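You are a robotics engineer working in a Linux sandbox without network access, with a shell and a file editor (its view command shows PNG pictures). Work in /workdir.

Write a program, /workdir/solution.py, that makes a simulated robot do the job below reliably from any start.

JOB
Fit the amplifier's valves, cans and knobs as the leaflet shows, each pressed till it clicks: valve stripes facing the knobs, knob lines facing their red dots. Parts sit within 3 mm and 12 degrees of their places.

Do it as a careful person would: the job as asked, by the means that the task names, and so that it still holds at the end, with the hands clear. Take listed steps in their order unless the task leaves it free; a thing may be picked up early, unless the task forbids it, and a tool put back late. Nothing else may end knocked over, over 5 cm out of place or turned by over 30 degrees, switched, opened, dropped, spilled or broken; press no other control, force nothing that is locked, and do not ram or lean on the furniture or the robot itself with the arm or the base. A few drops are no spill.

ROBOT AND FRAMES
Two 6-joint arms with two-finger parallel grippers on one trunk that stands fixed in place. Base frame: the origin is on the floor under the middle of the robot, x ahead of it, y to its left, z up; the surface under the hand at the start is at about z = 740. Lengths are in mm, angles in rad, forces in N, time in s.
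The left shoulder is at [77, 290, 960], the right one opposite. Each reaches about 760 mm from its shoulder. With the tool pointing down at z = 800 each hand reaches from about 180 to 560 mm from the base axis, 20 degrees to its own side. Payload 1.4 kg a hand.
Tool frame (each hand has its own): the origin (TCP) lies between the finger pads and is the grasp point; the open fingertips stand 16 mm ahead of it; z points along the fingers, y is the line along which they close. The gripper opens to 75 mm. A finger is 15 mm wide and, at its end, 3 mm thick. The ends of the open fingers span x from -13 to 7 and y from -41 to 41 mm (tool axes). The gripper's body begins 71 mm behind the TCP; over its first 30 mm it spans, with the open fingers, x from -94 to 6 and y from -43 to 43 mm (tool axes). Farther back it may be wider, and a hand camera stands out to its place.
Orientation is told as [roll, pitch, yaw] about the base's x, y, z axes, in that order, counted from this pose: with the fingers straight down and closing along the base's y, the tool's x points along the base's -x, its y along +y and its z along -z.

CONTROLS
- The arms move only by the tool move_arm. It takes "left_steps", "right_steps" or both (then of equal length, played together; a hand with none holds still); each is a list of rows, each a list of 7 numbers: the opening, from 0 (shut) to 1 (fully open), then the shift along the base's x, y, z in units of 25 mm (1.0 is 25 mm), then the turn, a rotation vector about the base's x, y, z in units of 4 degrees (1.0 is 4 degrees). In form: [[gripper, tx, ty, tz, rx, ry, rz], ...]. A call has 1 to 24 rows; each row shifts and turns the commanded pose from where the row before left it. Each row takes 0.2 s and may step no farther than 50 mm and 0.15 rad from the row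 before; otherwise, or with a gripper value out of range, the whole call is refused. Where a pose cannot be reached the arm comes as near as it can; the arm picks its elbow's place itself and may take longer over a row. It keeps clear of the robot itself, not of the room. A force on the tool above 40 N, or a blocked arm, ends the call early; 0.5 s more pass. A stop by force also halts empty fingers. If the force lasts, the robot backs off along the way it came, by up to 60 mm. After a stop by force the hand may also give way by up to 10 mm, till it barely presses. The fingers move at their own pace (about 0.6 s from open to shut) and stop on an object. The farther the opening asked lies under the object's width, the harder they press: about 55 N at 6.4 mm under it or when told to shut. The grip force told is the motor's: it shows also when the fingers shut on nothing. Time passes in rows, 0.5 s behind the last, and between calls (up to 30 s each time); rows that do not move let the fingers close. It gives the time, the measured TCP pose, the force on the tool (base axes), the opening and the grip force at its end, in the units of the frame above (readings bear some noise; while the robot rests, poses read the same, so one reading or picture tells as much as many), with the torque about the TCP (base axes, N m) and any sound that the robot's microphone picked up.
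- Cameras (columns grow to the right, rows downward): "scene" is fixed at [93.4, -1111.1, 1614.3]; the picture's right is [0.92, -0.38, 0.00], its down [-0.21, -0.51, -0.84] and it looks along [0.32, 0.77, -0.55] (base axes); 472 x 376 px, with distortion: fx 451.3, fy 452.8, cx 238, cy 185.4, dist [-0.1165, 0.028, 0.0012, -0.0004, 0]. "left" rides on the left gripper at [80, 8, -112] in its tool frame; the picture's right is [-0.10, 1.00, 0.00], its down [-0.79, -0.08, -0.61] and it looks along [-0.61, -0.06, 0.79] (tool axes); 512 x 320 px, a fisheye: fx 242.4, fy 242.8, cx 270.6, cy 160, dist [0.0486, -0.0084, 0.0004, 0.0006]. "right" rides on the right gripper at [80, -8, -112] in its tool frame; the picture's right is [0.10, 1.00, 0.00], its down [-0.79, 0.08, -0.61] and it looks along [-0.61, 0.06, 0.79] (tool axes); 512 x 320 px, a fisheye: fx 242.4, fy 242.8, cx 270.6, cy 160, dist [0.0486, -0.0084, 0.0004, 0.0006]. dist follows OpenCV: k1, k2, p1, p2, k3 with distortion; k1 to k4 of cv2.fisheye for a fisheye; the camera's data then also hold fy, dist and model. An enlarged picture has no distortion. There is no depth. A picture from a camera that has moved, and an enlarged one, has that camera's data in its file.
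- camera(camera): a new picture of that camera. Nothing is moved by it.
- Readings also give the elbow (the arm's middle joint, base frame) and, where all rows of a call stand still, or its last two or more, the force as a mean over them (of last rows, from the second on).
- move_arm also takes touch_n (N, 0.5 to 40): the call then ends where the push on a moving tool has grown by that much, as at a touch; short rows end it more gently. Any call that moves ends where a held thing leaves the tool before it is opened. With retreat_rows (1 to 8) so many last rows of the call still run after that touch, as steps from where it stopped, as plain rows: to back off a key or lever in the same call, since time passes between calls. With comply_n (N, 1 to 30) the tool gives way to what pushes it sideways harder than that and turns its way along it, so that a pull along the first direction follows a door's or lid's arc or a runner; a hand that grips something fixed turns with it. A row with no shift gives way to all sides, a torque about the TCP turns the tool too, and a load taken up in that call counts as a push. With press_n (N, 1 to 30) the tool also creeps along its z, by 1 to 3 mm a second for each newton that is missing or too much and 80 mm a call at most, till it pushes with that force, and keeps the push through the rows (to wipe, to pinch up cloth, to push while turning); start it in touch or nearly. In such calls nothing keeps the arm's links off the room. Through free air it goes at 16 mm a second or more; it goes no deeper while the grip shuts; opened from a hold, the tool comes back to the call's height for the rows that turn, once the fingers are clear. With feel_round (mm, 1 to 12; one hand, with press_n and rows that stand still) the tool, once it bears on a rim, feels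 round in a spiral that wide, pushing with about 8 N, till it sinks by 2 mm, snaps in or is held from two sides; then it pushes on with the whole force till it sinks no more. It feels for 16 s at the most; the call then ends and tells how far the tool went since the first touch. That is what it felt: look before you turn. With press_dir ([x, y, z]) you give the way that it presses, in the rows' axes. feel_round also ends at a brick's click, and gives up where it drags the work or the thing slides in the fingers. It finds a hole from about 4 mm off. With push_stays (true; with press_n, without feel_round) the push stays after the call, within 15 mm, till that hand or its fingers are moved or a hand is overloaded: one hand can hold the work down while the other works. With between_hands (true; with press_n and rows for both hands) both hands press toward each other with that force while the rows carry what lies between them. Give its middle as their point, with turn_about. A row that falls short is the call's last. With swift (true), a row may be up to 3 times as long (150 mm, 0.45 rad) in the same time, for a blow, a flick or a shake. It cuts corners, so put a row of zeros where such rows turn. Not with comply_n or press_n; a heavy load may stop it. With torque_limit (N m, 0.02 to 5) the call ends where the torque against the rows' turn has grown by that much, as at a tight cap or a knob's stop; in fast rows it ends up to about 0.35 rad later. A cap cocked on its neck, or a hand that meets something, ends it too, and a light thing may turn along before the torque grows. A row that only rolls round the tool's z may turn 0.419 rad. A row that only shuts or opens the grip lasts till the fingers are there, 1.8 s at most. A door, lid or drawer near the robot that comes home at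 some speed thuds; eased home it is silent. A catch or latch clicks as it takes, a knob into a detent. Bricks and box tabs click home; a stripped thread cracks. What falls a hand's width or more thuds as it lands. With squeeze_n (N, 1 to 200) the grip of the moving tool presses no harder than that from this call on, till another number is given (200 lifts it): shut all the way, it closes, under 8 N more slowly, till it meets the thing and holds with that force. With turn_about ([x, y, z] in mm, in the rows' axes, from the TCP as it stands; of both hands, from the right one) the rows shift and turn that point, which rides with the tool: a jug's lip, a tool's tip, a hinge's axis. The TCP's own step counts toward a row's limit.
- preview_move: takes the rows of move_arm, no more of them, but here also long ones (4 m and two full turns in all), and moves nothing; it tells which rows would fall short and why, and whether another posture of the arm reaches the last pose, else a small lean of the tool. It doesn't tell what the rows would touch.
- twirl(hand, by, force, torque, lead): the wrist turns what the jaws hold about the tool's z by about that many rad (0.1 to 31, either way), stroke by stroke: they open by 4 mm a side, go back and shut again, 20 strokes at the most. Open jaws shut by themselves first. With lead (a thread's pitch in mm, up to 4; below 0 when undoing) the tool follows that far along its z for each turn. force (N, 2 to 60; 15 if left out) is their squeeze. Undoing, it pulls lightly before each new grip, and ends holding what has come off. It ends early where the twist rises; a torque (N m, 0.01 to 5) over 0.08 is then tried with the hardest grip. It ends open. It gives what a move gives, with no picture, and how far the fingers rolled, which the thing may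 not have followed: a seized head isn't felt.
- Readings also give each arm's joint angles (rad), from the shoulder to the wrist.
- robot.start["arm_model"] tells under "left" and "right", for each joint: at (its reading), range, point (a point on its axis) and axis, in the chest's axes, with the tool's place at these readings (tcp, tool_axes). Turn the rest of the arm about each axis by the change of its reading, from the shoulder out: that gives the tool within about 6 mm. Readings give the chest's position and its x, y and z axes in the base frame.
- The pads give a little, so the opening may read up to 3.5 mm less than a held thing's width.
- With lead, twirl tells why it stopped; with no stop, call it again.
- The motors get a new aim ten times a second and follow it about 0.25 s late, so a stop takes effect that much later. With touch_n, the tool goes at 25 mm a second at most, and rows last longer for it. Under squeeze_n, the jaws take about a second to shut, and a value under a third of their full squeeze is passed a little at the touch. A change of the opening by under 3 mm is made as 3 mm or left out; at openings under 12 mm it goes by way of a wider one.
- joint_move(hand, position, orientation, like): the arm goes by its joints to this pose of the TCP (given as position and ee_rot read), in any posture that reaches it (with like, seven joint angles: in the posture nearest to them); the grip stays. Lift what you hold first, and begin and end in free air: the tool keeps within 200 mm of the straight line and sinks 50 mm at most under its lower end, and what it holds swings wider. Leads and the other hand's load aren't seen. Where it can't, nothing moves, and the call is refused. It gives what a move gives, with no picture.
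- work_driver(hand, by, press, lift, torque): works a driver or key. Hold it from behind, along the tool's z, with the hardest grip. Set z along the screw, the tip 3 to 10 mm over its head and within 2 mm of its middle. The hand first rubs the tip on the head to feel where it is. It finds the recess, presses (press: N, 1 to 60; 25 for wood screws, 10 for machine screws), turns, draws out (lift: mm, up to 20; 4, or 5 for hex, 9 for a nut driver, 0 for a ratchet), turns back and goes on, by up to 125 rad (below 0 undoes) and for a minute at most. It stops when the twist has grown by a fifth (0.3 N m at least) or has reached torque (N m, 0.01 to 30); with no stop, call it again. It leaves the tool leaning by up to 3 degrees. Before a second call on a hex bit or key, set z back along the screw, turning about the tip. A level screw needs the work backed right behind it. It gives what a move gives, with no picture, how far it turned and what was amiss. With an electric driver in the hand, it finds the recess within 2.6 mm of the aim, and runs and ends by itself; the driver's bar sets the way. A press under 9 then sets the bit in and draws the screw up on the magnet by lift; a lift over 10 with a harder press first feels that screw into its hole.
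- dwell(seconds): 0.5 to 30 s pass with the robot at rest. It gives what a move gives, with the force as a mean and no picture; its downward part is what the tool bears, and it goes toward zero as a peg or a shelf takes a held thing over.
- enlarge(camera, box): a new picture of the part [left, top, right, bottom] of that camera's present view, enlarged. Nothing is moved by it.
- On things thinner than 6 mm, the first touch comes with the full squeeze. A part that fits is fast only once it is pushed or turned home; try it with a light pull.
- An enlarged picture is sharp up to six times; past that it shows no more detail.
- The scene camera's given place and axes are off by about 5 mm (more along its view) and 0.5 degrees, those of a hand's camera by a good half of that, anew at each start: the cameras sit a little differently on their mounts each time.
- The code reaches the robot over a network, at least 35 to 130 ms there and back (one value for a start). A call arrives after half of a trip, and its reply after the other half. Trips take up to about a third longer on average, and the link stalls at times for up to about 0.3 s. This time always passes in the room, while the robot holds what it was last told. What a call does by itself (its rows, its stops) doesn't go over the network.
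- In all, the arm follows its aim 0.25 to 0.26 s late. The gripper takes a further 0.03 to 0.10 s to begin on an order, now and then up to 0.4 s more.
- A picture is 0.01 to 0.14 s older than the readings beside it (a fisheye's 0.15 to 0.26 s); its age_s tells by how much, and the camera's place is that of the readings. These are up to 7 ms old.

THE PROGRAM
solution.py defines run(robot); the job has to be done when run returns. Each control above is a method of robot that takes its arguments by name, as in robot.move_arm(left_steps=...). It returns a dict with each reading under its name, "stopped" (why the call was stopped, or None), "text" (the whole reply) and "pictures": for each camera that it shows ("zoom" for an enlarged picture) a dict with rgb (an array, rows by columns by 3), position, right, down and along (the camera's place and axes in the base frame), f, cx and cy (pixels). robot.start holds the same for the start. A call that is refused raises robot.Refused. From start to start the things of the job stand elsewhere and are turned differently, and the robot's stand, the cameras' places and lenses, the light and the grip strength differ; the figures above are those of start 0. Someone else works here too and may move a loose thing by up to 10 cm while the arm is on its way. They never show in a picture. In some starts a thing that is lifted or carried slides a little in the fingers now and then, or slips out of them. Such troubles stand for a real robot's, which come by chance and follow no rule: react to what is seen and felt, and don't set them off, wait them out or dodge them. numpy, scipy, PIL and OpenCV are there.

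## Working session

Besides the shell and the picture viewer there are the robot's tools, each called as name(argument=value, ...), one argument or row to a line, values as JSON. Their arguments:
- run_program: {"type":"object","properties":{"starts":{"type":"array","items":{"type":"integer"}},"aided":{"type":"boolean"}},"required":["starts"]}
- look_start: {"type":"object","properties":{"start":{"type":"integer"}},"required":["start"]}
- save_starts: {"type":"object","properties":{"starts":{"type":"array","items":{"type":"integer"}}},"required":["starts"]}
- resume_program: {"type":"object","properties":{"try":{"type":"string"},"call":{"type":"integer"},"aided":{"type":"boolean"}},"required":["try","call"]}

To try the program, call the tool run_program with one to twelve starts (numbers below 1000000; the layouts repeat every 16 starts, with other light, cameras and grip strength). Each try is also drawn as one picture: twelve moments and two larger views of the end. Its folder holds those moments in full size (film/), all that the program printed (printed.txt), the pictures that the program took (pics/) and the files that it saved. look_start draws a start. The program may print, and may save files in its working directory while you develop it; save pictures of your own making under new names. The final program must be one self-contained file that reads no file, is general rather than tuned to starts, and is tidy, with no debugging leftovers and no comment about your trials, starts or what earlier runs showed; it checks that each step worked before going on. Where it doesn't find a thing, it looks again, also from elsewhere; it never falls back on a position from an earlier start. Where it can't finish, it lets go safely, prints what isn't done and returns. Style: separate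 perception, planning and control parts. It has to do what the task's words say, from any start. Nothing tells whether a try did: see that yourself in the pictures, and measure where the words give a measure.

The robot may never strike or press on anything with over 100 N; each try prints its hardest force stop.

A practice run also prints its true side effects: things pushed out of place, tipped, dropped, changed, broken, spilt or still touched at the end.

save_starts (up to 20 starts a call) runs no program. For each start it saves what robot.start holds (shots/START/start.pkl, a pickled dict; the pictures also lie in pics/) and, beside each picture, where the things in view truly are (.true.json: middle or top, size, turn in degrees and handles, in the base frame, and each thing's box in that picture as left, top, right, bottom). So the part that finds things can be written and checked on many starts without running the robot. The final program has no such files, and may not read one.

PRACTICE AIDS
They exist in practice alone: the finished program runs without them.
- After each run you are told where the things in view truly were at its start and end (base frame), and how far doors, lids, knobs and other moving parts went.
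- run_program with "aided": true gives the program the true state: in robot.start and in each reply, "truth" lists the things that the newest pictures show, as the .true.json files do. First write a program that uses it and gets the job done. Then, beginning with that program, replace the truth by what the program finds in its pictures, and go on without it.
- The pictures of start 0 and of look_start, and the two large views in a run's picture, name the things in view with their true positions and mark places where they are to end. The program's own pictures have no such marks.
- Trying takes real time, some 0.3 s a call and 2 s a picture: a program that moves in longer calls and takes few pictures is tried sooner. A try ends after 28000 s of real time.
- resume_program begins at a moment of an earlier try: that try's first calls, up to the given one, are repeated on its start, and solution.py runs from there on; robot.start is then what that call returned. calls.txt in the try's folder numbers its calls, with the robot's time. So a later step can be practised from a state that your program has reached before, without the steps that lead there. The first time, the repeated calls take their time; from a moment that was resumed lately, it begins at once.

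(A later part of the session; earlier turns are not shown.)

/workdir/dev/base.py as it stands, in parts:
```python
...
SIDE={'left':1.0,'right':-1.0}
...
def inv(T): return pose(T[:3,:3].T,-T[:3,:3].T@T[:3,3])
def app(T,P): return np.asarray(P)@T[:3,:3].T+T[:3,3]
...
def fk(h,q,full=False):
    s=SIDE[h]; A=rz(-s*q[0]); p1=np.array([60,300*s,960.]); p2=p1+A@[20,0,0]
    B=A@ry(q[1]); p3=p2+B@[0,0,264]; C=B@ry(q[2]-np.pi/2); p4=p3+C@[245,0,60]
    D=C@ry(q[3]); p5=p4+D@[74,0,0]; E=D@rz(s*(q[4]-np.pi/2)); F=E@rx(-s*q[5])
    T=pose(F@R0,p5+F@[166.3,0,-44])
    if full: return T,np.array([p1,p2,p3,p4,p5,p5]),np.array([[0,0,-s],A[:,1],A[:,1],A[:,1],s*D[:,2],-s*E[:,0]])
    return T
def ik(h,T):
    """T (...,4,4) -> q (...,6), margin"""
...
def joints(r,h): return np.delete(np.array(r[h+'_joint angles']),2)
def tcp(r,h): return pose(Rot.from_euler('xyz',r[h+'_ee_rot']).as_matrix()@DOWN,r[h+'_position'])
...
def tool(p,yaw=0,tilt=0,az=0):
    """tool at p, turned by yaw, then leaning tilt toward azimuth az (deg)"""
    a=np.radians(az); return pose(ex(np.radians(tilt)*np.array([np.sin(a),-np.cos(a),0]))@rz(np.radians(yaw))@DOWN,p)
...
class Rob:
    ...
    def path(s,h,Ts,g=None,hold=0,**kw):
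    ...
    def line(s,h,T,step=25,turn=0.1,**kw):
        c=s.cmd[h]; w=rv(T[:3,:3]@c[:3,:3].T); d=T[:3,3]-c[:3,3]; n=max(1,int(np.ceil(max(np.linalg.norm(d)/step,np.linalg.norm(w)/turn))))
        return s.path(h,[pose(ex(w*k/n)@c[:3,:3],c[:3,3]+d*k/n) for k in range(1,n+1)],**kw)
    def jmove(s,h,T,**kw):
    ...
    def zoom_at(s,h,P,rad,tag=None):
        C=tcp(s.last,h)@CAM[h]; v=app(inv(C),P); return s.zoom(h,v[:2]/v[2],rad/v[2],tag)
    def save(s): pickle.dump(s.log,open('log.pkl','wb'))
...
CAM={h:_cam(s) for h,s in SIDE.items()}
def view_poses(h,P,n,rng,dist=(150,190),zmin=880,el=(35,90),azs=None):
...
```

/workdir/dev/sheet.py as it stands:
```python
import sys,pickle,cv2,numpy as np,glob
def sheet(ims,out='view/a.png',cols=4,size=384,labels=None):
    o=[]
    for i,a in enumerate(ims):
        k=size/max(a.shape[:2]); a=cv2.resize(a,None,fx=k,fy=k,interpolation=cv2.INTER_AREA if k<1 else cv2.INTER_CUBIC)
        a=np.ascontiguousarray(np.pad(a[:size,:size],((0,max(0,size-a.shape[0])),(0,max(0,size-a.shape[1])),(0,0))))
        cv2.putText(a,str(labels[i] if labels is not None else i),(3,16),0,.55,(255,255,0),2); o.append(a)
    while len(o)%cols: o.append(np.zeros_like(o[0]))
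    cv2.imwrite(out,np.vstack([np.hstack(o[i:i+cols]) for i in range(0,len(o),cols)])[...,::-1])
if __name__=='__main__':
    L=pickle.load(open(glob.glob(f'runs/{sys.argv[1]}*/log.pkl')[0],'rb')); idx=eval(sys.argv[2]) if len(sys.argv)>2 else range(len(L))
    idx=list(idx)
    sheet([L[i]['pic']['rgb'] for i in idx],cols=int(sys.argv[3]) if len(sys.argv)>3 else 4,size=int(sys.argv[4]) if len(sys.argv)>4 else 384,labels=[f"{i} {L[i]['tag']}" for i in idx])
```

View /workdir/view/b.png

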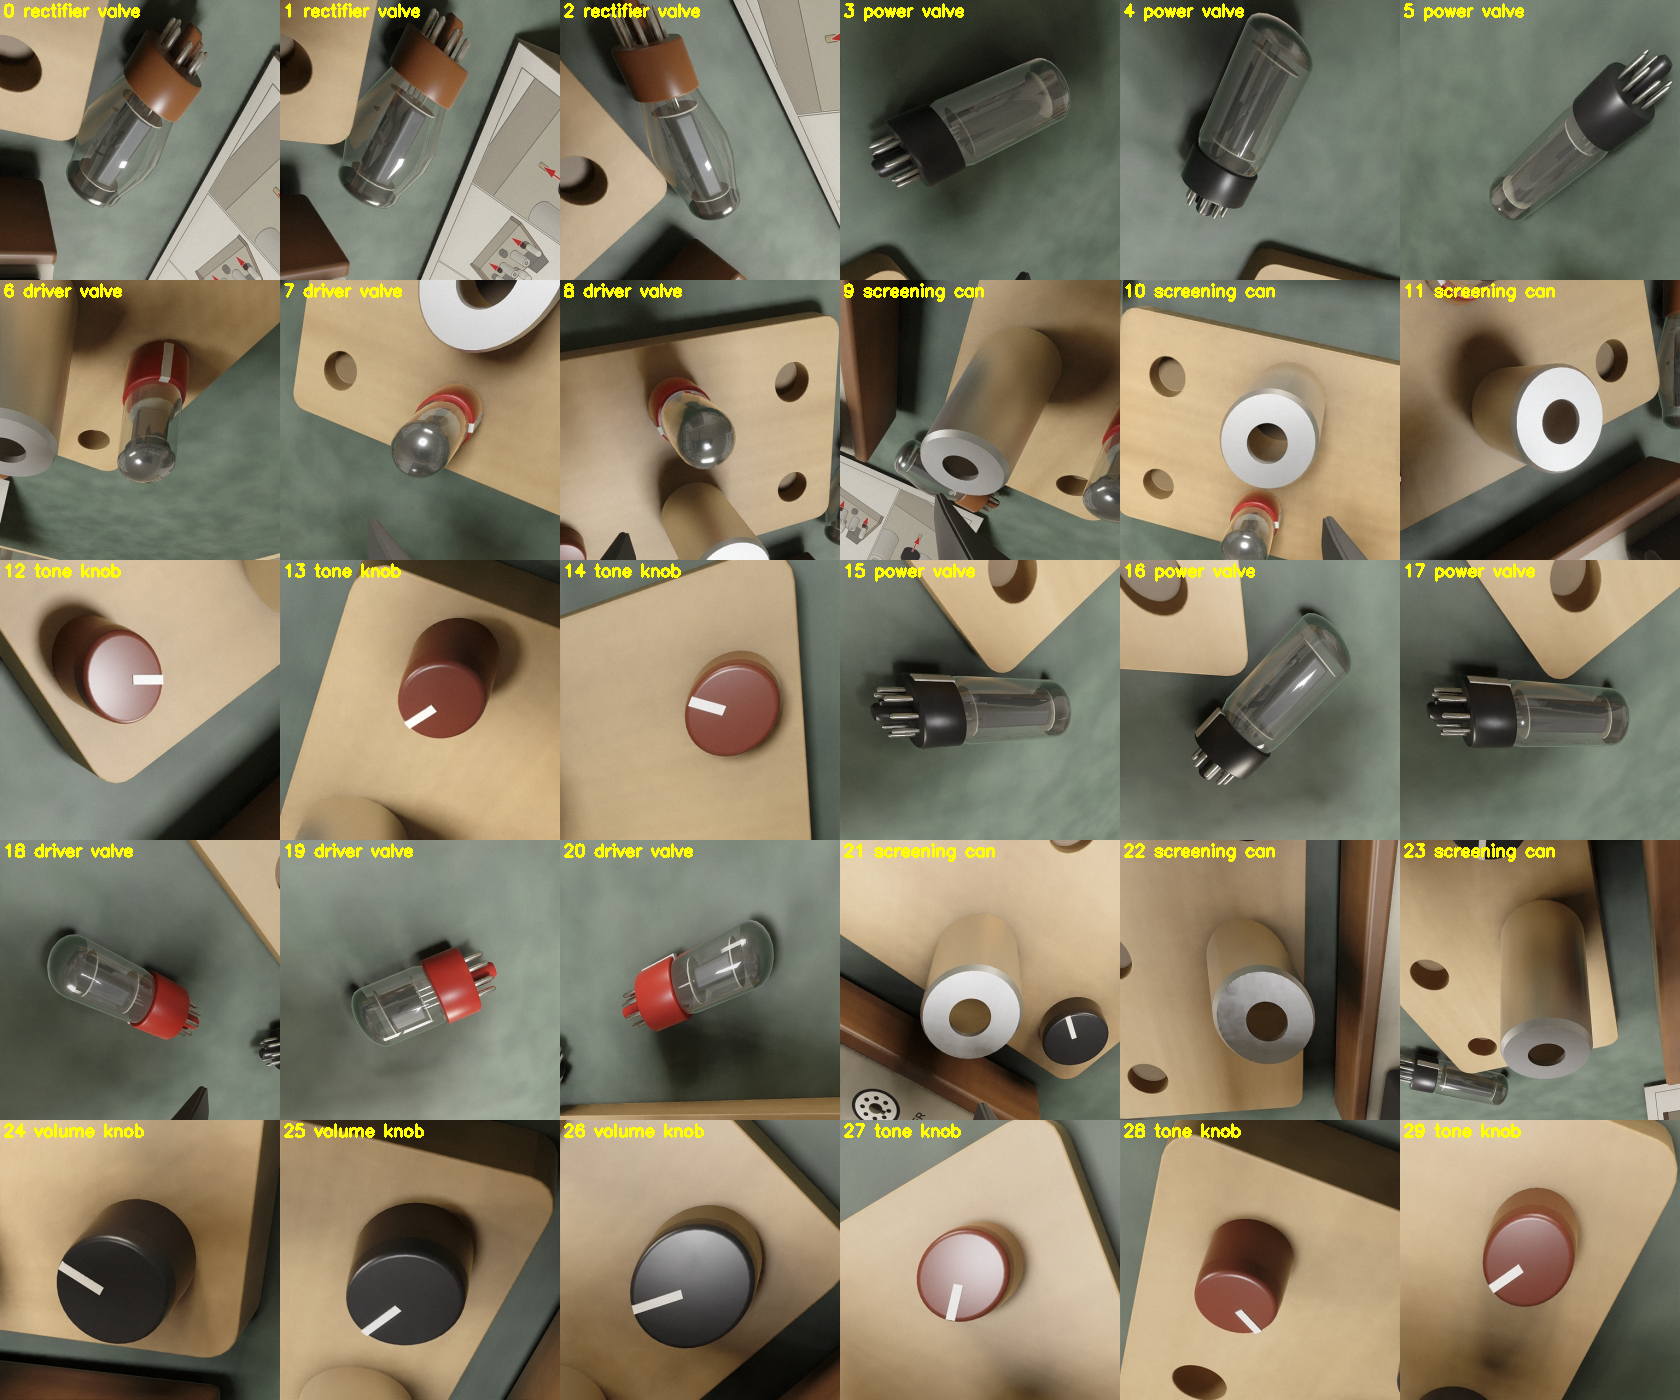

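View /workdir/view/a.png

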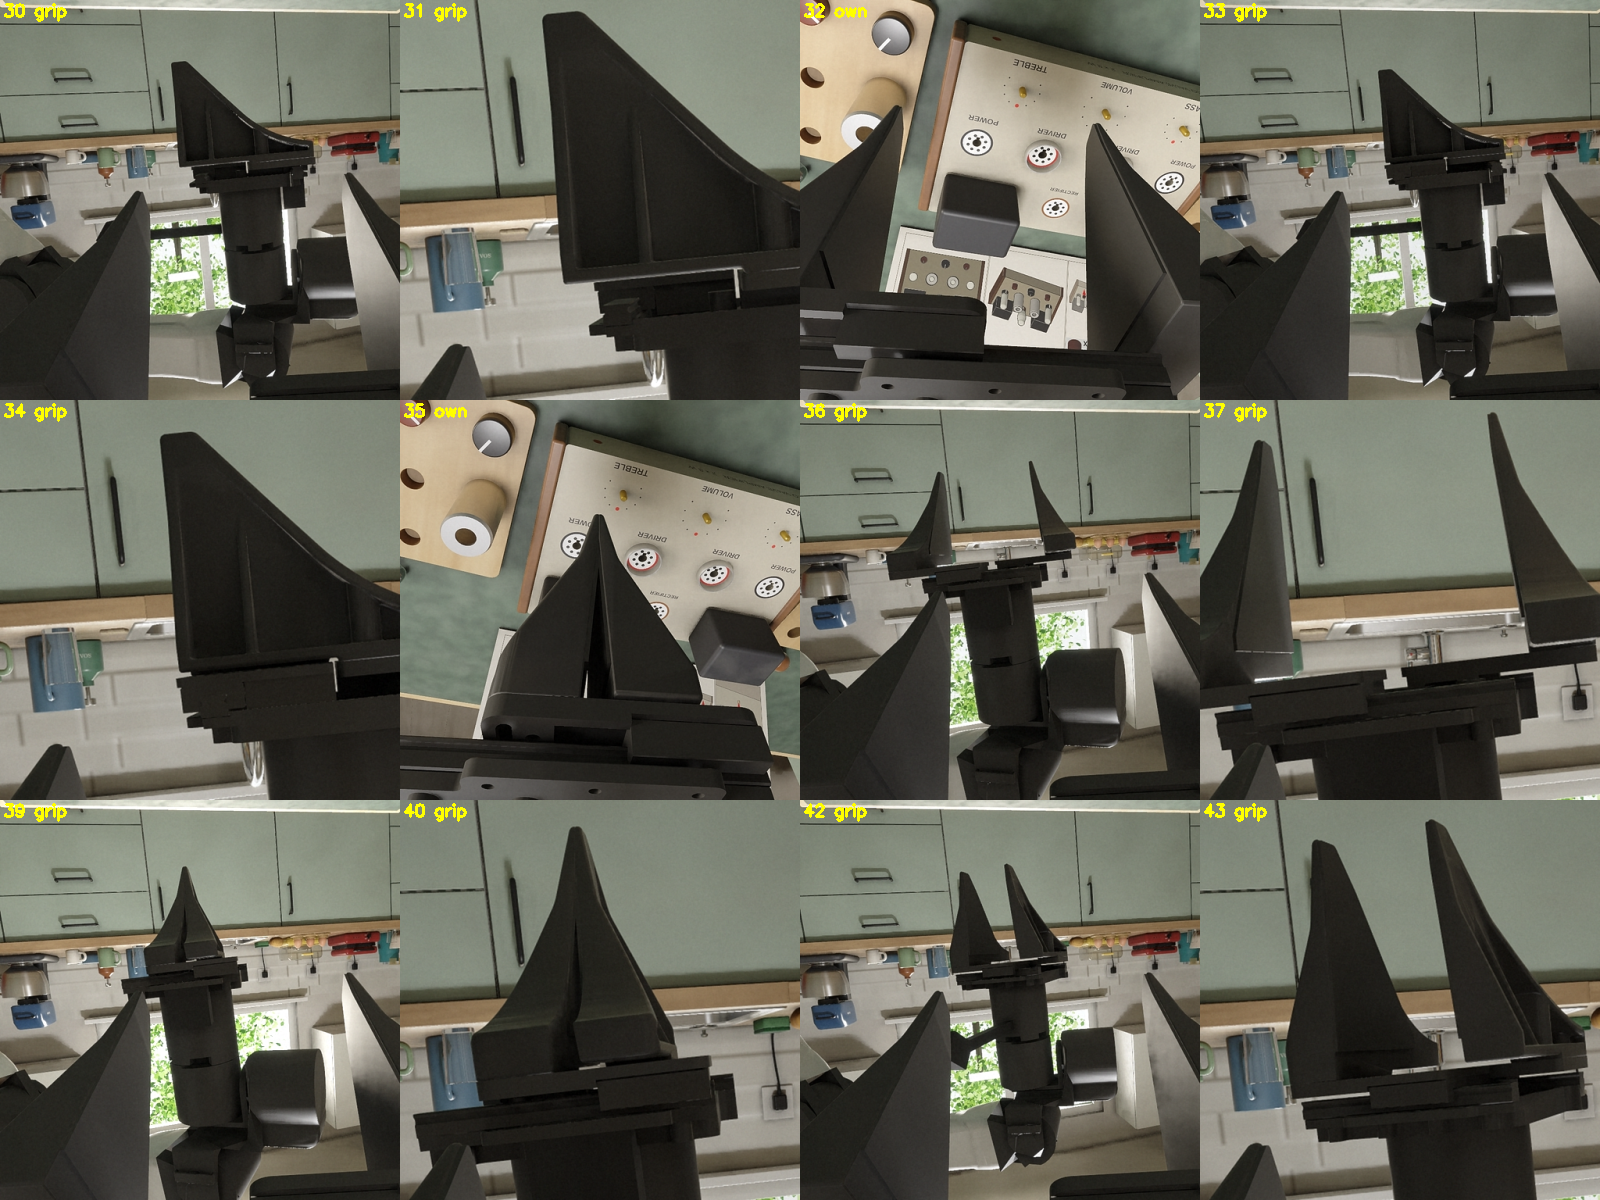

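```bash
cd /workdir; which gcc cc clang; python3 -m pip list 2>/dev/null | head -30; python3 -c "
import numpy as np,time
a=np.random.rand(2000,2000).astype('f');t=time.time();a@a;print(16/(time.time()-t),'GF')"
cat > solution.py <<'E'
import sys,time; sys.path.insert(0,'/workdir/dev')
from base import *
def run(robot):
    t0=time.time()
    R=Rob(robot); rng=np.random.default_rng(1)
    tr=robot.start['truth']
    amp=[t for t in tr if 'valve amplifier' in t['name']][0]; A=np.array([*amp['centre'][:2],797])
    for h,s in SIDE.items():
        R.jmove(h,tool([290,400*s,990]))
    for h,s in SIDE.items():
        n=0
        while n<6:
            p=A+[rng.uniform(-170,30),s*rng.uniform(-40,170),rng.uniform(110,190)]
            az=np.degrees(np.arctan2(p[1]-300*s,p[0]-60))
            T=tool(p,az+rng.uniform(-100,100),rng.uniform(0,40),az+rng.uniform(-50,50))
            C=T@CAM[h]; v=app(inv(C),A)
            if ik(h,T)[1]<0.1 or C[2,3]<930 or np.abs(v[:2]/v[2]+[0,0.3]).max()>0.5 or v[1]/v[2]>0.05: continue
            R.jmove(h,T,hold=2); n+=1
            R.zoom_at(h,A,165,'amp')
        for t in tr:
            P=np.array(t['centre'])
            if 'board' in t['name'] or 'amplifier' in t['name'] or P[1]*s<0 or (t['tilt']==0 and 'valve' not in t['name']): continue
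            knob='knob' in t['name']
            for T in view_poses(h,P,3,rng,dist=(170,230),zmin=880,el=(25,90)):
                R.jmove(h,T,hold=2); R.zoom_at(h,P,30 if knob else 65,t['name'])
        R.jmove(h,tool([290,400*s,990]))
    R.save(); print(time.ctime(t0),time.ctime())
E
```

```text
347.68549757533054 GF
which: no gcc in (/usr/local/sbin:/usr/local/bin:/usr/sbin:/usr/bin:/sbin:/bin)
which: no cc in (/usr/local/sbin:/usr/local/bin:/usr/sbin:/usr/bin:/sbin:/bin)
which: no clang in (/usr/local/sbin:/usr/local/bin:/usr/sbin:/usr/bin:/sbin:/bin)
```

run_program(
  starts=[2,13],
  aided=true,
)

```text
start 2: the program ran to its end; ended at 164 s after 74 calls; force stops 0; side effects: none; picture: runs/007_start2/film.png
truly, at the start (base frame, mm): valve amplifier middle [441.0, 1.0, 796.0], turned -3.0 degrees; rectifier valve middle [660.0, 191.0, 759.0], turned 124.0 degrees; power valve middle [566.0, 256.0, 794.0], turned -121.0 degrees; power valve middle [696.0, -375.0, 755.0], turned -78.0 degrees; driver valve middle [497.0, 270.0, 781.0], turned -86.0 degrees; driver valve middle [503.0, -306.0, 781.0], turned -134.0 degrees; screening can middle [503.0, 193.0, 780.0], turned -105.0 degrees; screening can middle [688.0, -238.0, 762.0], turned 1.0 degrees; tone knob middle [426.0, 222.0, 767.0], turned -116.0 degrees; volume knob middle [558.0, -173.0, 749.0], turned 139.0 degrees; tone knob middle [345.0, -314.0, 749.0], turned -178.0 degrees; knob board middle [506.0, -273.0, 749.0], turned -94.0 degrees; valve board middle [491.0, 237.0, 749.0], turned -101.0 degrees
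truly, at the end (base frame, mm): valve amplifier middle [441.0, 1.0, 796.0], turned -3.0 degrees; rectifier valve middle [660.0, 191.0, 759.0], turned 124.0 degrees; power valve middle [566.0, 256.0, 794.0], turned -121.0 degrees; power valve middle [696.0, -375.0, 755.0], turned -78.0 degrees; driver valve middle [497.0, 270.0, 781.0], turned -86.0 degrees; driver valve middle [503.0, -306.0, 781.0], turned -134.0 degrees; screening can middle [503.0, 193.0, 780.0], turned -105.0 degrees; screening can middle [688.0, -238.0, 762.0], turned 1.0 degrees; tone knob middle [426.0, 222.0, 767.0], turned -116.0 degrees; tone knob middle [345.0, -314.0, 749.0], turned -178.0 degrees; knob board middle [506.0, -273.0, 749.0], turned -94.0 degrees; valve board middle [491.0, 237.0, 749.0], turned -101.0 degrees
Mon Dec 28 13:32:01 2026 Mon Dec 28 13:35:06 2026

start 13: the program ran to its end; ended at 157 s after 76 calls; force stops 0; side effects: none; picture: runs/007_start13/film.png
truly, at the start (base frame, mm): valve amplifier middle [432.0, 1.0, 796.0], turned -15.0 degrees; rectifier valve middle [661.0, 197.0, 758.0], turned 103.0 degrees; power valve middle [599.0, 402.0, 755.0], turned 178.0 degrees; power valve middle [678.0, -277.0, 755.0], turned -140.0 degrees; driver valve middle [487.0, 352.0, 755.0], turned -97.0 degrees; driver valve middle [494.0, -273.0, 781.0], turned -133.0 degrees; screening can middle [685.0, 258.0, 762.0], turned -45.0 degrees; screening can middle [413.0, -205.0, 780.0], turned -94.0 degrees; tone knob middle [447.0, 228.0, 767.0], turned -91.0 degrees; volume knob middle [567.0, -193.0, 767.0], turned 172.0 degrees; tone knob middle [372.0, -291.0, 752.0], turned -83.0 degrees; valve board middle [525.0, 270.0, 749.0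], turned -90.0 degrees; knob board middle [496.0, -239.0, 749.0], turned -93.0 degrees
truly, at the end (base frame, mm): valve amplifier middle [432.0, 1.0, 796.0], turned -15.0 degrees; rectifier valve middle [661.0, 197.0, 758.0], turned 103.0 degrees; power valve middle [599.0, 402.0, 755.0], turned 178.0 degrees; power valve middle [678.0, -277.0, 755.0], turned -140.0 degrees; driver valve middle [487.0, 352.0, 755.0], turned -97.0 degrees; driver valve middle [494.0, -273.0, 781.0], turned -133.0 degrees; screening can middle [685.0, 258.0, 762.0], turned -45.0 degrees; screening can middle [413.0, -205.0, 780.0], turned -94.0 degrees; tone knob middle [447.0, 228.0, 767.0], turned -91.0 degrees; volume knob middle [567.0, -193.0, 767.0], turned 172.0 degrees; tone knob middle [372.0, -291.0, 752.0], turned -83.0 degrees; knob board middle [496.0, -239.0, 749.0], turned -93.0 degrees; valve board middle [525.0, 270.0, 749.0], turned -90.0 degrees
Mon Dec 28 13:32:01 2026 Mon Dec 28 13:34:56 2026
```

```bash
cd /workdir; python3 - <<'E'
import sys; sys.path.insert(0,'dev')
from sheet import *
ims=[];lab=[]
for r in ('007_start2','007_start13'):
    L=pickle.load(open(f'runs/{r}/log.pkl','rb'))
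    for i,e in enumerate(L):
        if 'knob' in e['tag'] or ('can' in e['tag'] and i%3!=2) or 'rect' in e['tag']: ims.append(e['pic']['rgb']);lab.append(f"{r[9:]}:{i}")
sheet(ims,cols=6,size=270,labels=lab)
E
```

```text
(no output)
```

View /workdir/view/a.png

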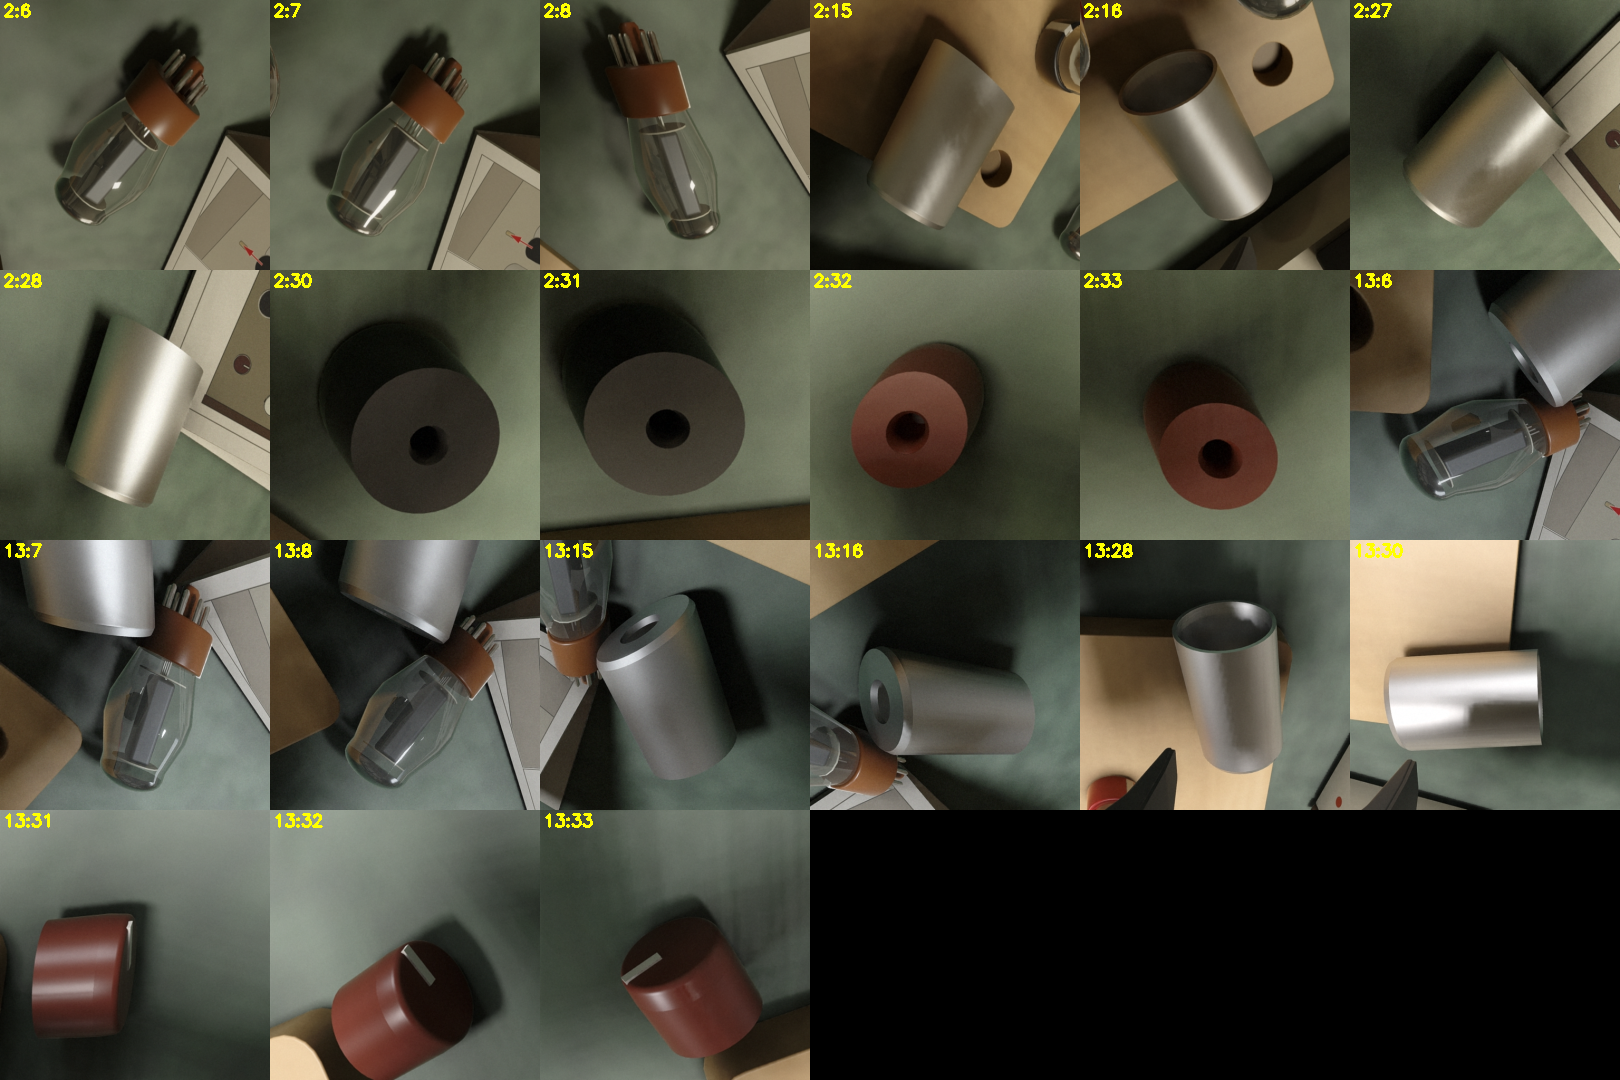

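```bash
cd /workdir; df -h . | tail -1; cat > dev/t7.py <<'E'
import sys; sys.path.insert(0,'dev')
from base import *
def jac(h,q):
    T,p,a=fk(h,q,True); return np.vstack([np.cross(a,(T[:3,3]-p)/1000).T,a.T])
for run in ('005_start1','006_start1','007_start2','007_start13'):
  L=pickle.load(open(f'runs/{run}/log.pkl','rb'))
  for h in SIDE:
    E=[e for e in L if e.get('hand')==h and e['tag'] not in('grip','own')]
    Q=np.array([joints(e['read'],h) for e in E]); e_=np.array([ik(h,e['cmd'])[0] for e in E])-Q
    tau=np.array([jac(h,q).T@np.r_[e['read'][h+'_ft_force'],e['read'][h+'_wrist_torque']] for q,e in zip(Q,E)])
    print(run,h,'k',np.array([np.polyfit(e_[:,j],tau[:,j],1)[0] for j in range(6)]),'r',np.array([np.corrcoef(e_[:,j],tau[:,j])[0,1] for j in range(6)]),'mean',np.degrees(e_.mean(0)),'sd',np.degrees(e_.std(0)))
print(E[3]['read'].keys())
E
python3 dev/t7.py
cat > solution.py <<'E'
import sys,time; sys.path.insert(0,'/workdir/dev')
from base import *
def jac(h,q):
    T,p,a=fk(h,q,True); return np.vstack([np.cross(a,(T[:3,3]-p)/1000).T,a.T])
def run(robot):
    R=Rob(robot); h='left'
    T=tool([430,330,900],0,20,0); R.jmove(h,T,hold=3); q0=ik(h,T)[0]
    def go(dq,hold=0):
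        r=R.path(h,[fk(h,q0+np.radians(dq))],hold=hold); q=ik(h,tcp(r,h))[0]
        print(np.array(dq,float),np.degrees(q-q0),jac(h,q).T@np.r_[r[h+'_ft_force'],r[h+'_wrist_torque']])
    for a in (0,0,0,.2,.4,.6,.8,1,1.2,1.4,1.6,1.6,1.6,1.4,1.2,1,.8,.6,.4,.2,0,-.2,-.4,-.4,2,2,2,-1,-1,-1): go([a]*6)
    r=robot.dwell(seconds=5); print(np.degrees(ik(h,tcp(r,h))[0]-q0))
    # press on the mat
    T=tool([330,330,790],0,0,0); R.jmove(h,T,g=0,hold=3)
    for z in (765,755,750,745,740,735,730,725,720,710,700,720,740,760,780):
        r=R.line(h,tool([330,330,z]),step=5,hold=2); q=joints(r,h); qc=ik(h,R.cmd[h])[0]
        print(z,r[h+'_position'],r[h+'_ft_force'],r[h+'_wrist_torque'],np.degrees(qc-q),jac(h,q).T@np.r_[r[h+'_ft_force'],r[h+'_wrist_torque']])
E
```

```text
/dev/vda        252G  1.6G   80G   2% /
005_start1 left k [-53.83   0.28 -47.81  -5.79  -0.9   -5.72] r [-0.54  0.   -0.51 -0.07 -0.05 -0.48] mean [ 0.04  0.01  0.17 -0.19  0.04  0.14] sd [0.14 0.44 0.45 0.35 0.22 0.39]
005_start1 right k [-21.49  20.45 -52.25  17.82   2.84  -4.36] r [-0.16  0.48 -0.59  0.2   0.12 -0.3 ] mean [ 0.04  0.07 -0.   -0.15  0.08 -0.01] sd [0.14 0.44 0.49 0.38 0.23 0.34]
006_start1 left k [-27.28  20.84 -97.37  22.07  -4.33  -6.74] r [-0.35  0.49 -0.75  0.25 -0.25 -0.42] mean [-0.09 -0.06  0.04 -0.06 -0.06 -0.02] sd [0.19 0.37 0.34 0.36 0.34 0.36]
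006_start1 right k [-29.45  33.54 -80.06  49.75  -4.58  -8.22] r [-0.28  0.84 -0.71  0.64 -0.25 -0.65] mean [-0.02  0.07 -0.22  0.06  0.01 -0.04] sd [0.19 0.4  0.46 0.49 0.33 0.34]
007_start2 left k [-11.7   10.55 -34.5   16.45   4.08   0.02] r [-0.13  0.26 -0.53  0.27  0.23  0.  ] mean [-0.06 -0.12  0.12 -0.13  0.01 -0.03] sd [0.14 0.46 0.54 0.45 0.28 0.37]
007_start2 right k [ -0.65  17.95 -38.29  32.28   2.86  -6.52] r [-0.01  0.42 -0.49  0.33  0.08 -0.45] mean [ 0.09  0.04 -0.04 -0.01 -0.05  0.06] sd [0.18 0.41 0.53 0.27 0.24 0.33]
007_start13 left k [-48.32  10.23 -39.1   32.09  14.85   0.12] r [-0.41  0.23 -0.5   0.48  0.56  0.01] mean [ 0.01 -0.04  0.11 -0.06  0.03 -0.08] sd [0.17 0.5  0.52 0.46 0.29 0.32]
007_start13 right k [-33.85  19.6  -58.08  25.71   2.56  -7.82] r [-0.59  0.6  -0.78  0.56  0.13 -0.55] mean [ 0.07 -0.08  0.11 -0.19  0.06  0.19] sd [0.24 0.44 0.47 0.52 0.24 0.29]
dict_keys(['stopped', 'time', 'left_position', 'left_ee_rot', 'left_ft_force', 'left_mean force', 'left_wrist_torque', 'left_gripper_width', 'left_gripper_force', 'left_joint angles', 'left_elbow', 'right_position', 'right_ee_rot', 'right_ft_force', 'right_mean force', 'right_wrist_torque', 'right_gripper_width', 'right_gripper_force', 'right_joint angles', 'right_elbow', "right joints allow a turn about the tool's z of", 'chest position', 'chest axes'])
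```

run_program(
  starts=[10],
  aided=true,
)

```text
start 10: the program crashed; ended at 25 s after 29 calls; force stops 0; side effects: none; picture: runs/008_start10/film.png
truly, at the start (base frame, mm): valve amplifier middle [465.0, 12.0, 796.0], turned -24.0 degrees; rectifier valve middle [595.0, 236.0, 793.0], turned -55.0 degrees; power valve middle [742.0, 288.0, 755.0], turned -26.0 degrees; power valve middle [595.0, -264.0, 794.0], turned -40.0 degrees; driver valve middle [525.0, 304.0, 781.0], turned -75.0 degrees; driver valve middle [525.0, -264.0, 781.0], turned -130.0 degrees; screening can middle [525.0, 236.0, 792.0], turned -90.0 degrees; screening can middle [525.0, -196.0, 792.0], turned -90.0 degrees; tone knob middle [468.0, 157.0, 749.0], turned 171.0 degrees; volume knob middle [433.0, -210.0, 767.0], turned -141.0 degrees; tone knob middle [455.0, -264.0, 767.0], turned -35.0 degrees; knob board middle [525.0, -230.0, 749.0], turned -90.0 degrees
truly, at the end (base frame, mm): valve amplifier middle [465.0, 12.0, 796.0], turned -24.0 degrees; rectifier valve middle [595.0, 236.0, 793.0], turned -55.0 degrees; power valve middle [742.0, 288.0, 755.0], turned -26.0 degrees; power valve middle [595.0, -264.0, 794.0], turned -40.0 degrees; driver valve middle [525.0, 304.0, 781.0], turned -75.0 degrees; driver valve middle [525.0, -264.0, 781.0], turned -130.0 degrees; screening can middle [525.0, 236.0, 792.0], turned -90.0 degrees; screening can middle [525.0, -196.0, 792.0], turned -90.0 degrees; tone knob middle [468.0, 157.0, 749.0], turned 171.0 degrees; volume knob middle [433.0, -210.0, 767.0], turned -141.0 degrees; tone knob middle [455.0, -264.0, 767.0], turned -35.0 degrees; valve board middle [525.0, 270.0, 749.0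], turned -90.0 degrees; knob board middle [525.0, -230.0, 749.0], turned -90.0 degrees
4  0.07 -0.03]
[1.6 1.6 1.6 1.6 1.6 1.6] [1.45 1.25 1.4  1.35 1.41 1.68] [ 0.1  -0.36 -0.56 -0.31 -0.07  0.01]
[1.4 1.4 1.4 1.4 1.4 1.4] [1.23 1.19 1.41 1.28 1.37 1.57] [ 0.22  0.03 -0.72 -0.65 -0.11  0.04]
[1.2 1.2 1.2 1.2 1.2 1.2] [1.45 1.27 1.13 1.26 1.46 1.52] [-0.06 -0.09 -1.   -0.75  0.02 -0.01]
[1. 1. 1. 1. 1. 1.] [1.13 1.26 1.15 1.02 1.11 0.99] [ 0.24 -0.13 -0.09  0.   -0.11  0.08]
[0.8 0.8 0.8 0.8 0.8 0.8] [0.9  1.14 0.83 1.07 0.98 1.  ] [ 0.03  0.53 -0.06 -0.34  0.03  0.01]
[0.6 0.6 0.6 0.6 0.6 0.6] [0.71 1.02 0.72 0.5  0.88 0.88] [-0.12 -0.11 -0.27 -0.17  0.02  0.02]
[0.4 0.4 0.4 0.4 0.4 0.4] [0.62 0.94 0.46 0.56 0.75 0.54] [-0.2  -0.06 -0.8  -0.62  0.13 -0.05]
[0.2 0.2 0.2 0.2 0.2 0.2] [0.4  0.61 0.26 0.19 0.54 0.46] [ 0.23 -0.16 -0.62 -0.43 -0.08  0.05]
[0. 0. 0. 0. 0. 0.] [0.09 0.42 0.28 0.1  0.07 0.33] [ 0.2   0.46  0.36  0.05 -0.07  0.08]
[-0.2 -0.2 -0.2 -0.2 -0.2 -0.2] [-0.05  0.12 -0.2  -0.21  0.06 -0.09] [ 0.15  0.85  2.21  1.42 -0.1   0.06]
[-0.4 -0.4 -0.4 -0.4 -0.4 -0.4] [-0.19  0.06 -0.46 -0.11 -0.03 -0.27] [ 0.39  0.84  1.97  1.18 -0.17  0.11]
[-0.4 -0.4 -0.4 -0.4 -0.4 -0.4] [-0.17  0.01 -0.5  -0.14 -0.04 -0.25] [ 0.05  0.2   0.28  0.12 -0.03  0.06]
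[2. 2. 2. 2. 2. 2.] [1.84 1.77 1.86 1.61 1.8  2.04] [-0.1  -0.5  -0.21  0.11  0.02 -0.03]
[2. 2. 2. 2. 2. 2.] [1.82 1.72 1.91 1.57 1.68 2.02] [-0.15 -0.35 -0.47 -0.22  0.06  0.  ]
[2. 2. 2. 2. 2. 2.] [1.82 1.73 1.92 1.54 1.68 2.02] [ 0.2  -0.4  -0.2   0.04 -0.11 -0.  ]
Traceback (most recent call last):
  File "solution.py", line 11, in run
    for a in (0,0,0,.2,.4,.6,.8,1,1.2,1.4,1.6,1.6,1.6,1.4,1.2,1,.8,.6,.4,.2,0,-.2,-.4,-.4,2,2,2,-1,-1,-1): go([a]*6)
                                                                                                           ~~^^^^^^^
  File "solution.py", line 9, in go
    r=R.path(h,[fk(h,q0+np.radians(dq))],hold=hold); q=ik(h,tcp(r,h))[0]
  File "/workdir/dev/base.py", line 63, in path
    r=s.r.move_arm(**{h+'_steps':s.rows(h,Ts[i:i+24],s.grip[h])},**kw); s.last=r; s.cmd[h]=Ts[i:i+24][-1]
Refused: row 1 steps farther than a row can; nothing moved
```

```bash
cd /workdir; cat runs/*_start10/printed.txt | head -32
```

```text
[0. 0. 0. 0. 0. 0.] [-0.05 -0.57  0.01  0.2   0.24 -0.03] [-0.05 -0.33 -0.3  -0.07  0.03  0.01]
[0. 0. 0. 0. 0. 0.] [-0.04 -0.57  0.03  0.18  0.21 -0.13] [ 0.    0.06 -0.03 -0.03  0.01 -0.04]
[0. 0. 0. 0. 0. 0.] [-0.04 -0.57  0.03  0.18  0.21 -0.13] [-0.02 -0.12 -0.24 -0.13  0.   -0.04]
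[0.2 0.2 0.2 0.2 0.2 0.2] [ 0.09 -0.11  0.28  0.44  0.31  0.07] [-0.01  0.43  0.93  0.52 -0.01  0.03]
[0.4 0.4 0.4 0.4 0.4 0.4] [0.4  0.08 0.4  0.41 0.45 0.25] [-0.62 -0.25 -0.53 -0.29  0.26 -0.15]
[0.6 0.6 0.6 0.6 0.6 0.6] [0.43 0.26 0.45 0.47 0.43 0.26] [ 0.09 -0.55 -1.14 -0.73 -0.05 -0.02]
[0.8 0.8 0.8 0.8 0.8 0.8] [0.69 0.55 0.84 0.57 0.61 0.44] [-0.28 -0.15 -0.13 -0.03  0.08 -0.03]
[1. 1. 1. 1. 1. 1.] [0.9  0.63 1.23 0.62 0.79 0.9 ] [-0.13  0.59  1.58  0.97  0.02  0.03]
[1.2 1.2 1.2 1.2 1.2 1.2] [1.19 0.76 1.3  0.86 1.21 1.05] [-0.1  -0.27  0.13  0.26  0.03 -0.  ]
[1.4 1.4 1.4 1.4 1.4 1.4] [1.18 0.91 1.39 1.02 1.12 1.04] [-0.11 -0.43 -0.17  0.09  0.11 -0.08]
[1.6 1.6 1.6 1.6 1.6 1.6] [1.44 1.27 1.37 1.35 1.4  1.66] [-0.02 -0.11 -0.09 -0.05 -0.   -0.05]
[1.6 1.6 1.6 1.6 1.6 1.6] [1.46 1.27 1.37 1.35 1.41 1.68] [-0.14 -0.35 -0.2   0.04  0.07 -0.03]
[1.6 1.6 1.6 1.6 1.6 1.6] [1.45 1.25 1.4  1.35 1.41 1.68] [ 0.1  -0.36 -0.56 -0.31 -0.07  0.01]
[1.4 1.4 1.4 1.4 1.4 1.4] [1.23 1.19 1.41 1.28 1.37 1.57] [ 0.22  0.03 -0.72 -0.65 -0.11  0.04]
[1.2 1.2 1.2 1.2 1.2 1.2] [1.45 1.27 1.13 1.26 1.46 1.52] [-0.06 -0.09 -1.   -0.75  0.02 -0.01]
[1. 1. 1. 1. 1. 1.] [1.13 1.26 1.15 1.02 1.11 0.99] [ 0.24 -0.13 -0.09  0.   -0.11  0.08]
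[0.8 0.8 0.8 0.8 0.8 0.8] [0.9  1.14 0.83 1.07 0.98 1.  ] [ 0.03  0.53 -0.06 -0.34  0.03  0.01]
[0.6 0.6 0.6 0.6 0.6 0.6] [0.71 1.02 0.72 0.5  0.88 0.88] [-0.12 -0.11 -0.27 -0.17  0.02  0.02]
[0.4 0.4 0.4 0.4 0.4 0.4] [0.62 0.94 0.46 0.56 0.75 0.54] [-0.2  -0.06 -0.8  -0.62  0.13 -0.05]
[0.2 0.2 0.2 0.2 0.2 0.2] [0.4  0.61 0.26 0.19 0.54 0.46] [ 0.23 -0.16 -0.62 -0.43 -0.08  0.05]
[0. 0. 0. 0. 0. 0.] [0.09 0.42 0.28 0.1  0.07 0.33] [ 0.2   0.46  0.36  0.05 -0.07  0.08]
[-0.2 -0.2 -0.2 -0.2 -0.2 -0.2] [-0.05  0.12 -0.2  -0.21  0.06 -0.09] [ 0.15  0.85  2.21  1.42 -0.1   0.06]
[-0.4 -0.4 -0.4 -0.4 -0.4 -0.4] [-0.19  0.06 -0.46 -0.11 -0.03 -0.27] [ 0.39  0.84  1.97  1.18 -0.17  0.11]
[-0.4 -0.4 -0.4 -0.4 -0.4 -0.4] [-0.17  0.01 -0.5  -0.14 -0.04 -0.25] [ 0.05  0.2   0.28  0.12 -0.03  0.06]
[2. 2. 2. 2. 2. 2.] [1.84 1.77 1.86 1.61 1.8  2.04] [-0.1  -0.5  -0.21  0.11  0.02 -0.03]
[2. 2. 2. 2. 2. 2.] [1.82 1.72 1.91 1.57 1.68 2.02] [-0.15 -0.35 -0.47 -0.22  0.06  0.  ]
[2. 2. 2. 2. 2. 2.] [1.82 1.73 1.92 1.54 1.68 2.02] [ 0.2  -0.4  -0.2   0.04 -0.11 -0.  ]
Traceback (most recent call last):
```

```bash
cd /workdir; cat > solution.py <<'E'
import sys,time; sys.path.insert(0,'/workdir/dev')
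from base import *
def jac(h,q):
    T,p,a=fk(h,q,True); return np.vstack([np.cross(a,(T[:3,3]-p)/1000).T,a.T])
def run(robot):
    R=Rob(robot); h='left'; out=[]
    T=tool([430,330,900],0,20,0); R.jmove(h,T,hold=3); q0=ik(h,T)[0]
    def go(dq,hold=0,n=1):
        r=R.path(h,[fk(h,q0+np.radians(dq))],hold=hold); q=ik(h,tcp(r,h))[0]
        out.append(f"{np.array(dq,float)} {np.degrees(q-q0)}")
    for a in (0,.01,.02,.03,.05,.1,.15,.2,.25,.3,.35,.4,.45,.5,.55,.6): go([a,0,0,0,0,0])
    for a in (.1,.2,.3,.4,.5,.6,.7,.8,.9,1): go([.6,a,0,0,0,0])
    T=tool([330,330,790],0,0,0); R.jmove(h,T,g=0,hold=3)
    for z in (765,755,750,745,740,735,730,725,720,710,700,720,740,760,780):
        r=R.line(h,tool([330,330,z]),step=5,hold=2); q=joints(r,h); qc=ik(h,R.cmd[h])[0]
        out.append(f"{z} {r[h+'_position']} {r[h+'_ft_force']} {np.degrees(qc-q)} {jac(h,q).T@np.r_[r[h+'_ft_force'],r[h+'_wrist_torque']]}")
    open('out.txt','w').write('\n'.join(out))
E
```

```text
(no output)
```

run_program(
  starts=[10],
)

```text
start 10: the program ran to its end; ended at 48 s after 43 calls; force stops 1, the hardest at 40 N; side effects: none; picture: runs/009_start10/film.png
truly, at the start (base frame, mm): valve amplifier middle [465.0, 12.0, 796.0], turned -24.0 degrees; rectifier valve middle [595.0, 236.0, 793.0], turned -55.0 degrees; power valve middle [742.0, 288.0, 755.0], turned -26.0 degrees; power valve middle [595.0, -264.0, 794.0], turned -40.0 degrees; driver valve middle [525.0, 304.0, 781.0], turned -75.0 degrees; driver valve middle [525.0, -264.0, 781.0], turned -130.0 degrees; screening can middle [525.0, 236.0, 792.0], turned -90.0 degrees; screening can middle [525.0, -196.0, 792.0], turned -90.0 degrees; tone knob middle [468.0, 157.0, 749.0], turned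 171.0 degrees; volume knob middle [433.0, -210.0, 767.0], turned -141.0 degrees; tone knob middle [455.0, -264.0, 767.0], turned -35.0 degrees; knob board middle [525.0, -230.0, 749.0], turned -90.0 degrees
truly, at the end (base frame, mm): valve amplifier middle [465.0, 12.0, 796.0], turned -24.0 degrees; rectifier valve middle [595.0, 236.0, 793.0], turned -55.0 degrees; power valve middle [742.0, 288.0, 755.0], turned -26.0 degrees; power valve middle [595.0, -264.0, 794.0], turned -40.0 degrees; driver valve middle [525.0, 304.0, 781.0], turned -75.0 degrees; driver valve middle [525.0, -264.0, 781.0], turned -130.0 degrees; screening can middle [525.0, 236.0, 792.0], turned -90.0 degrees; screening can middle [525.0, -196.0, 792.0], turned -90.0 degrees; tone knob middle [468.0, 157.0, 749.0], turned 171.0 degrees; volume knob middle [433.0, -210.0, 767.0], turned -141.0 degrees; tone knob middle [455.0, -264.0, 767.0], turned -35.0 degrees; valve board middle [525.0, 270.0, 749.0], turned -90.0 degrees; knob board middle [525.0, -230.0, 749.0], turned -90.0 degrees
  ! stopped in row 4 (left hand): the force on the tool passed its limit at 40 N (the readings are from after the stop); the commanded pose is now the measured one ['stops so far: 1, the hardest at 40 N', 'stopped in row 4 (left hand): the force on the tool passed its limit at 40 N (the readings are from after the stop); the commanded pose is now the measured one']
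  ! None ['stops so far: 1, the hardest at 40 N']
  ! None ['stops so far: 1, the hardest at 40 N']
  ! None ['stops so far: 1, the hardest at 40 N']
  ! None ['stops so far: 1, the hardest at 40 N']
```

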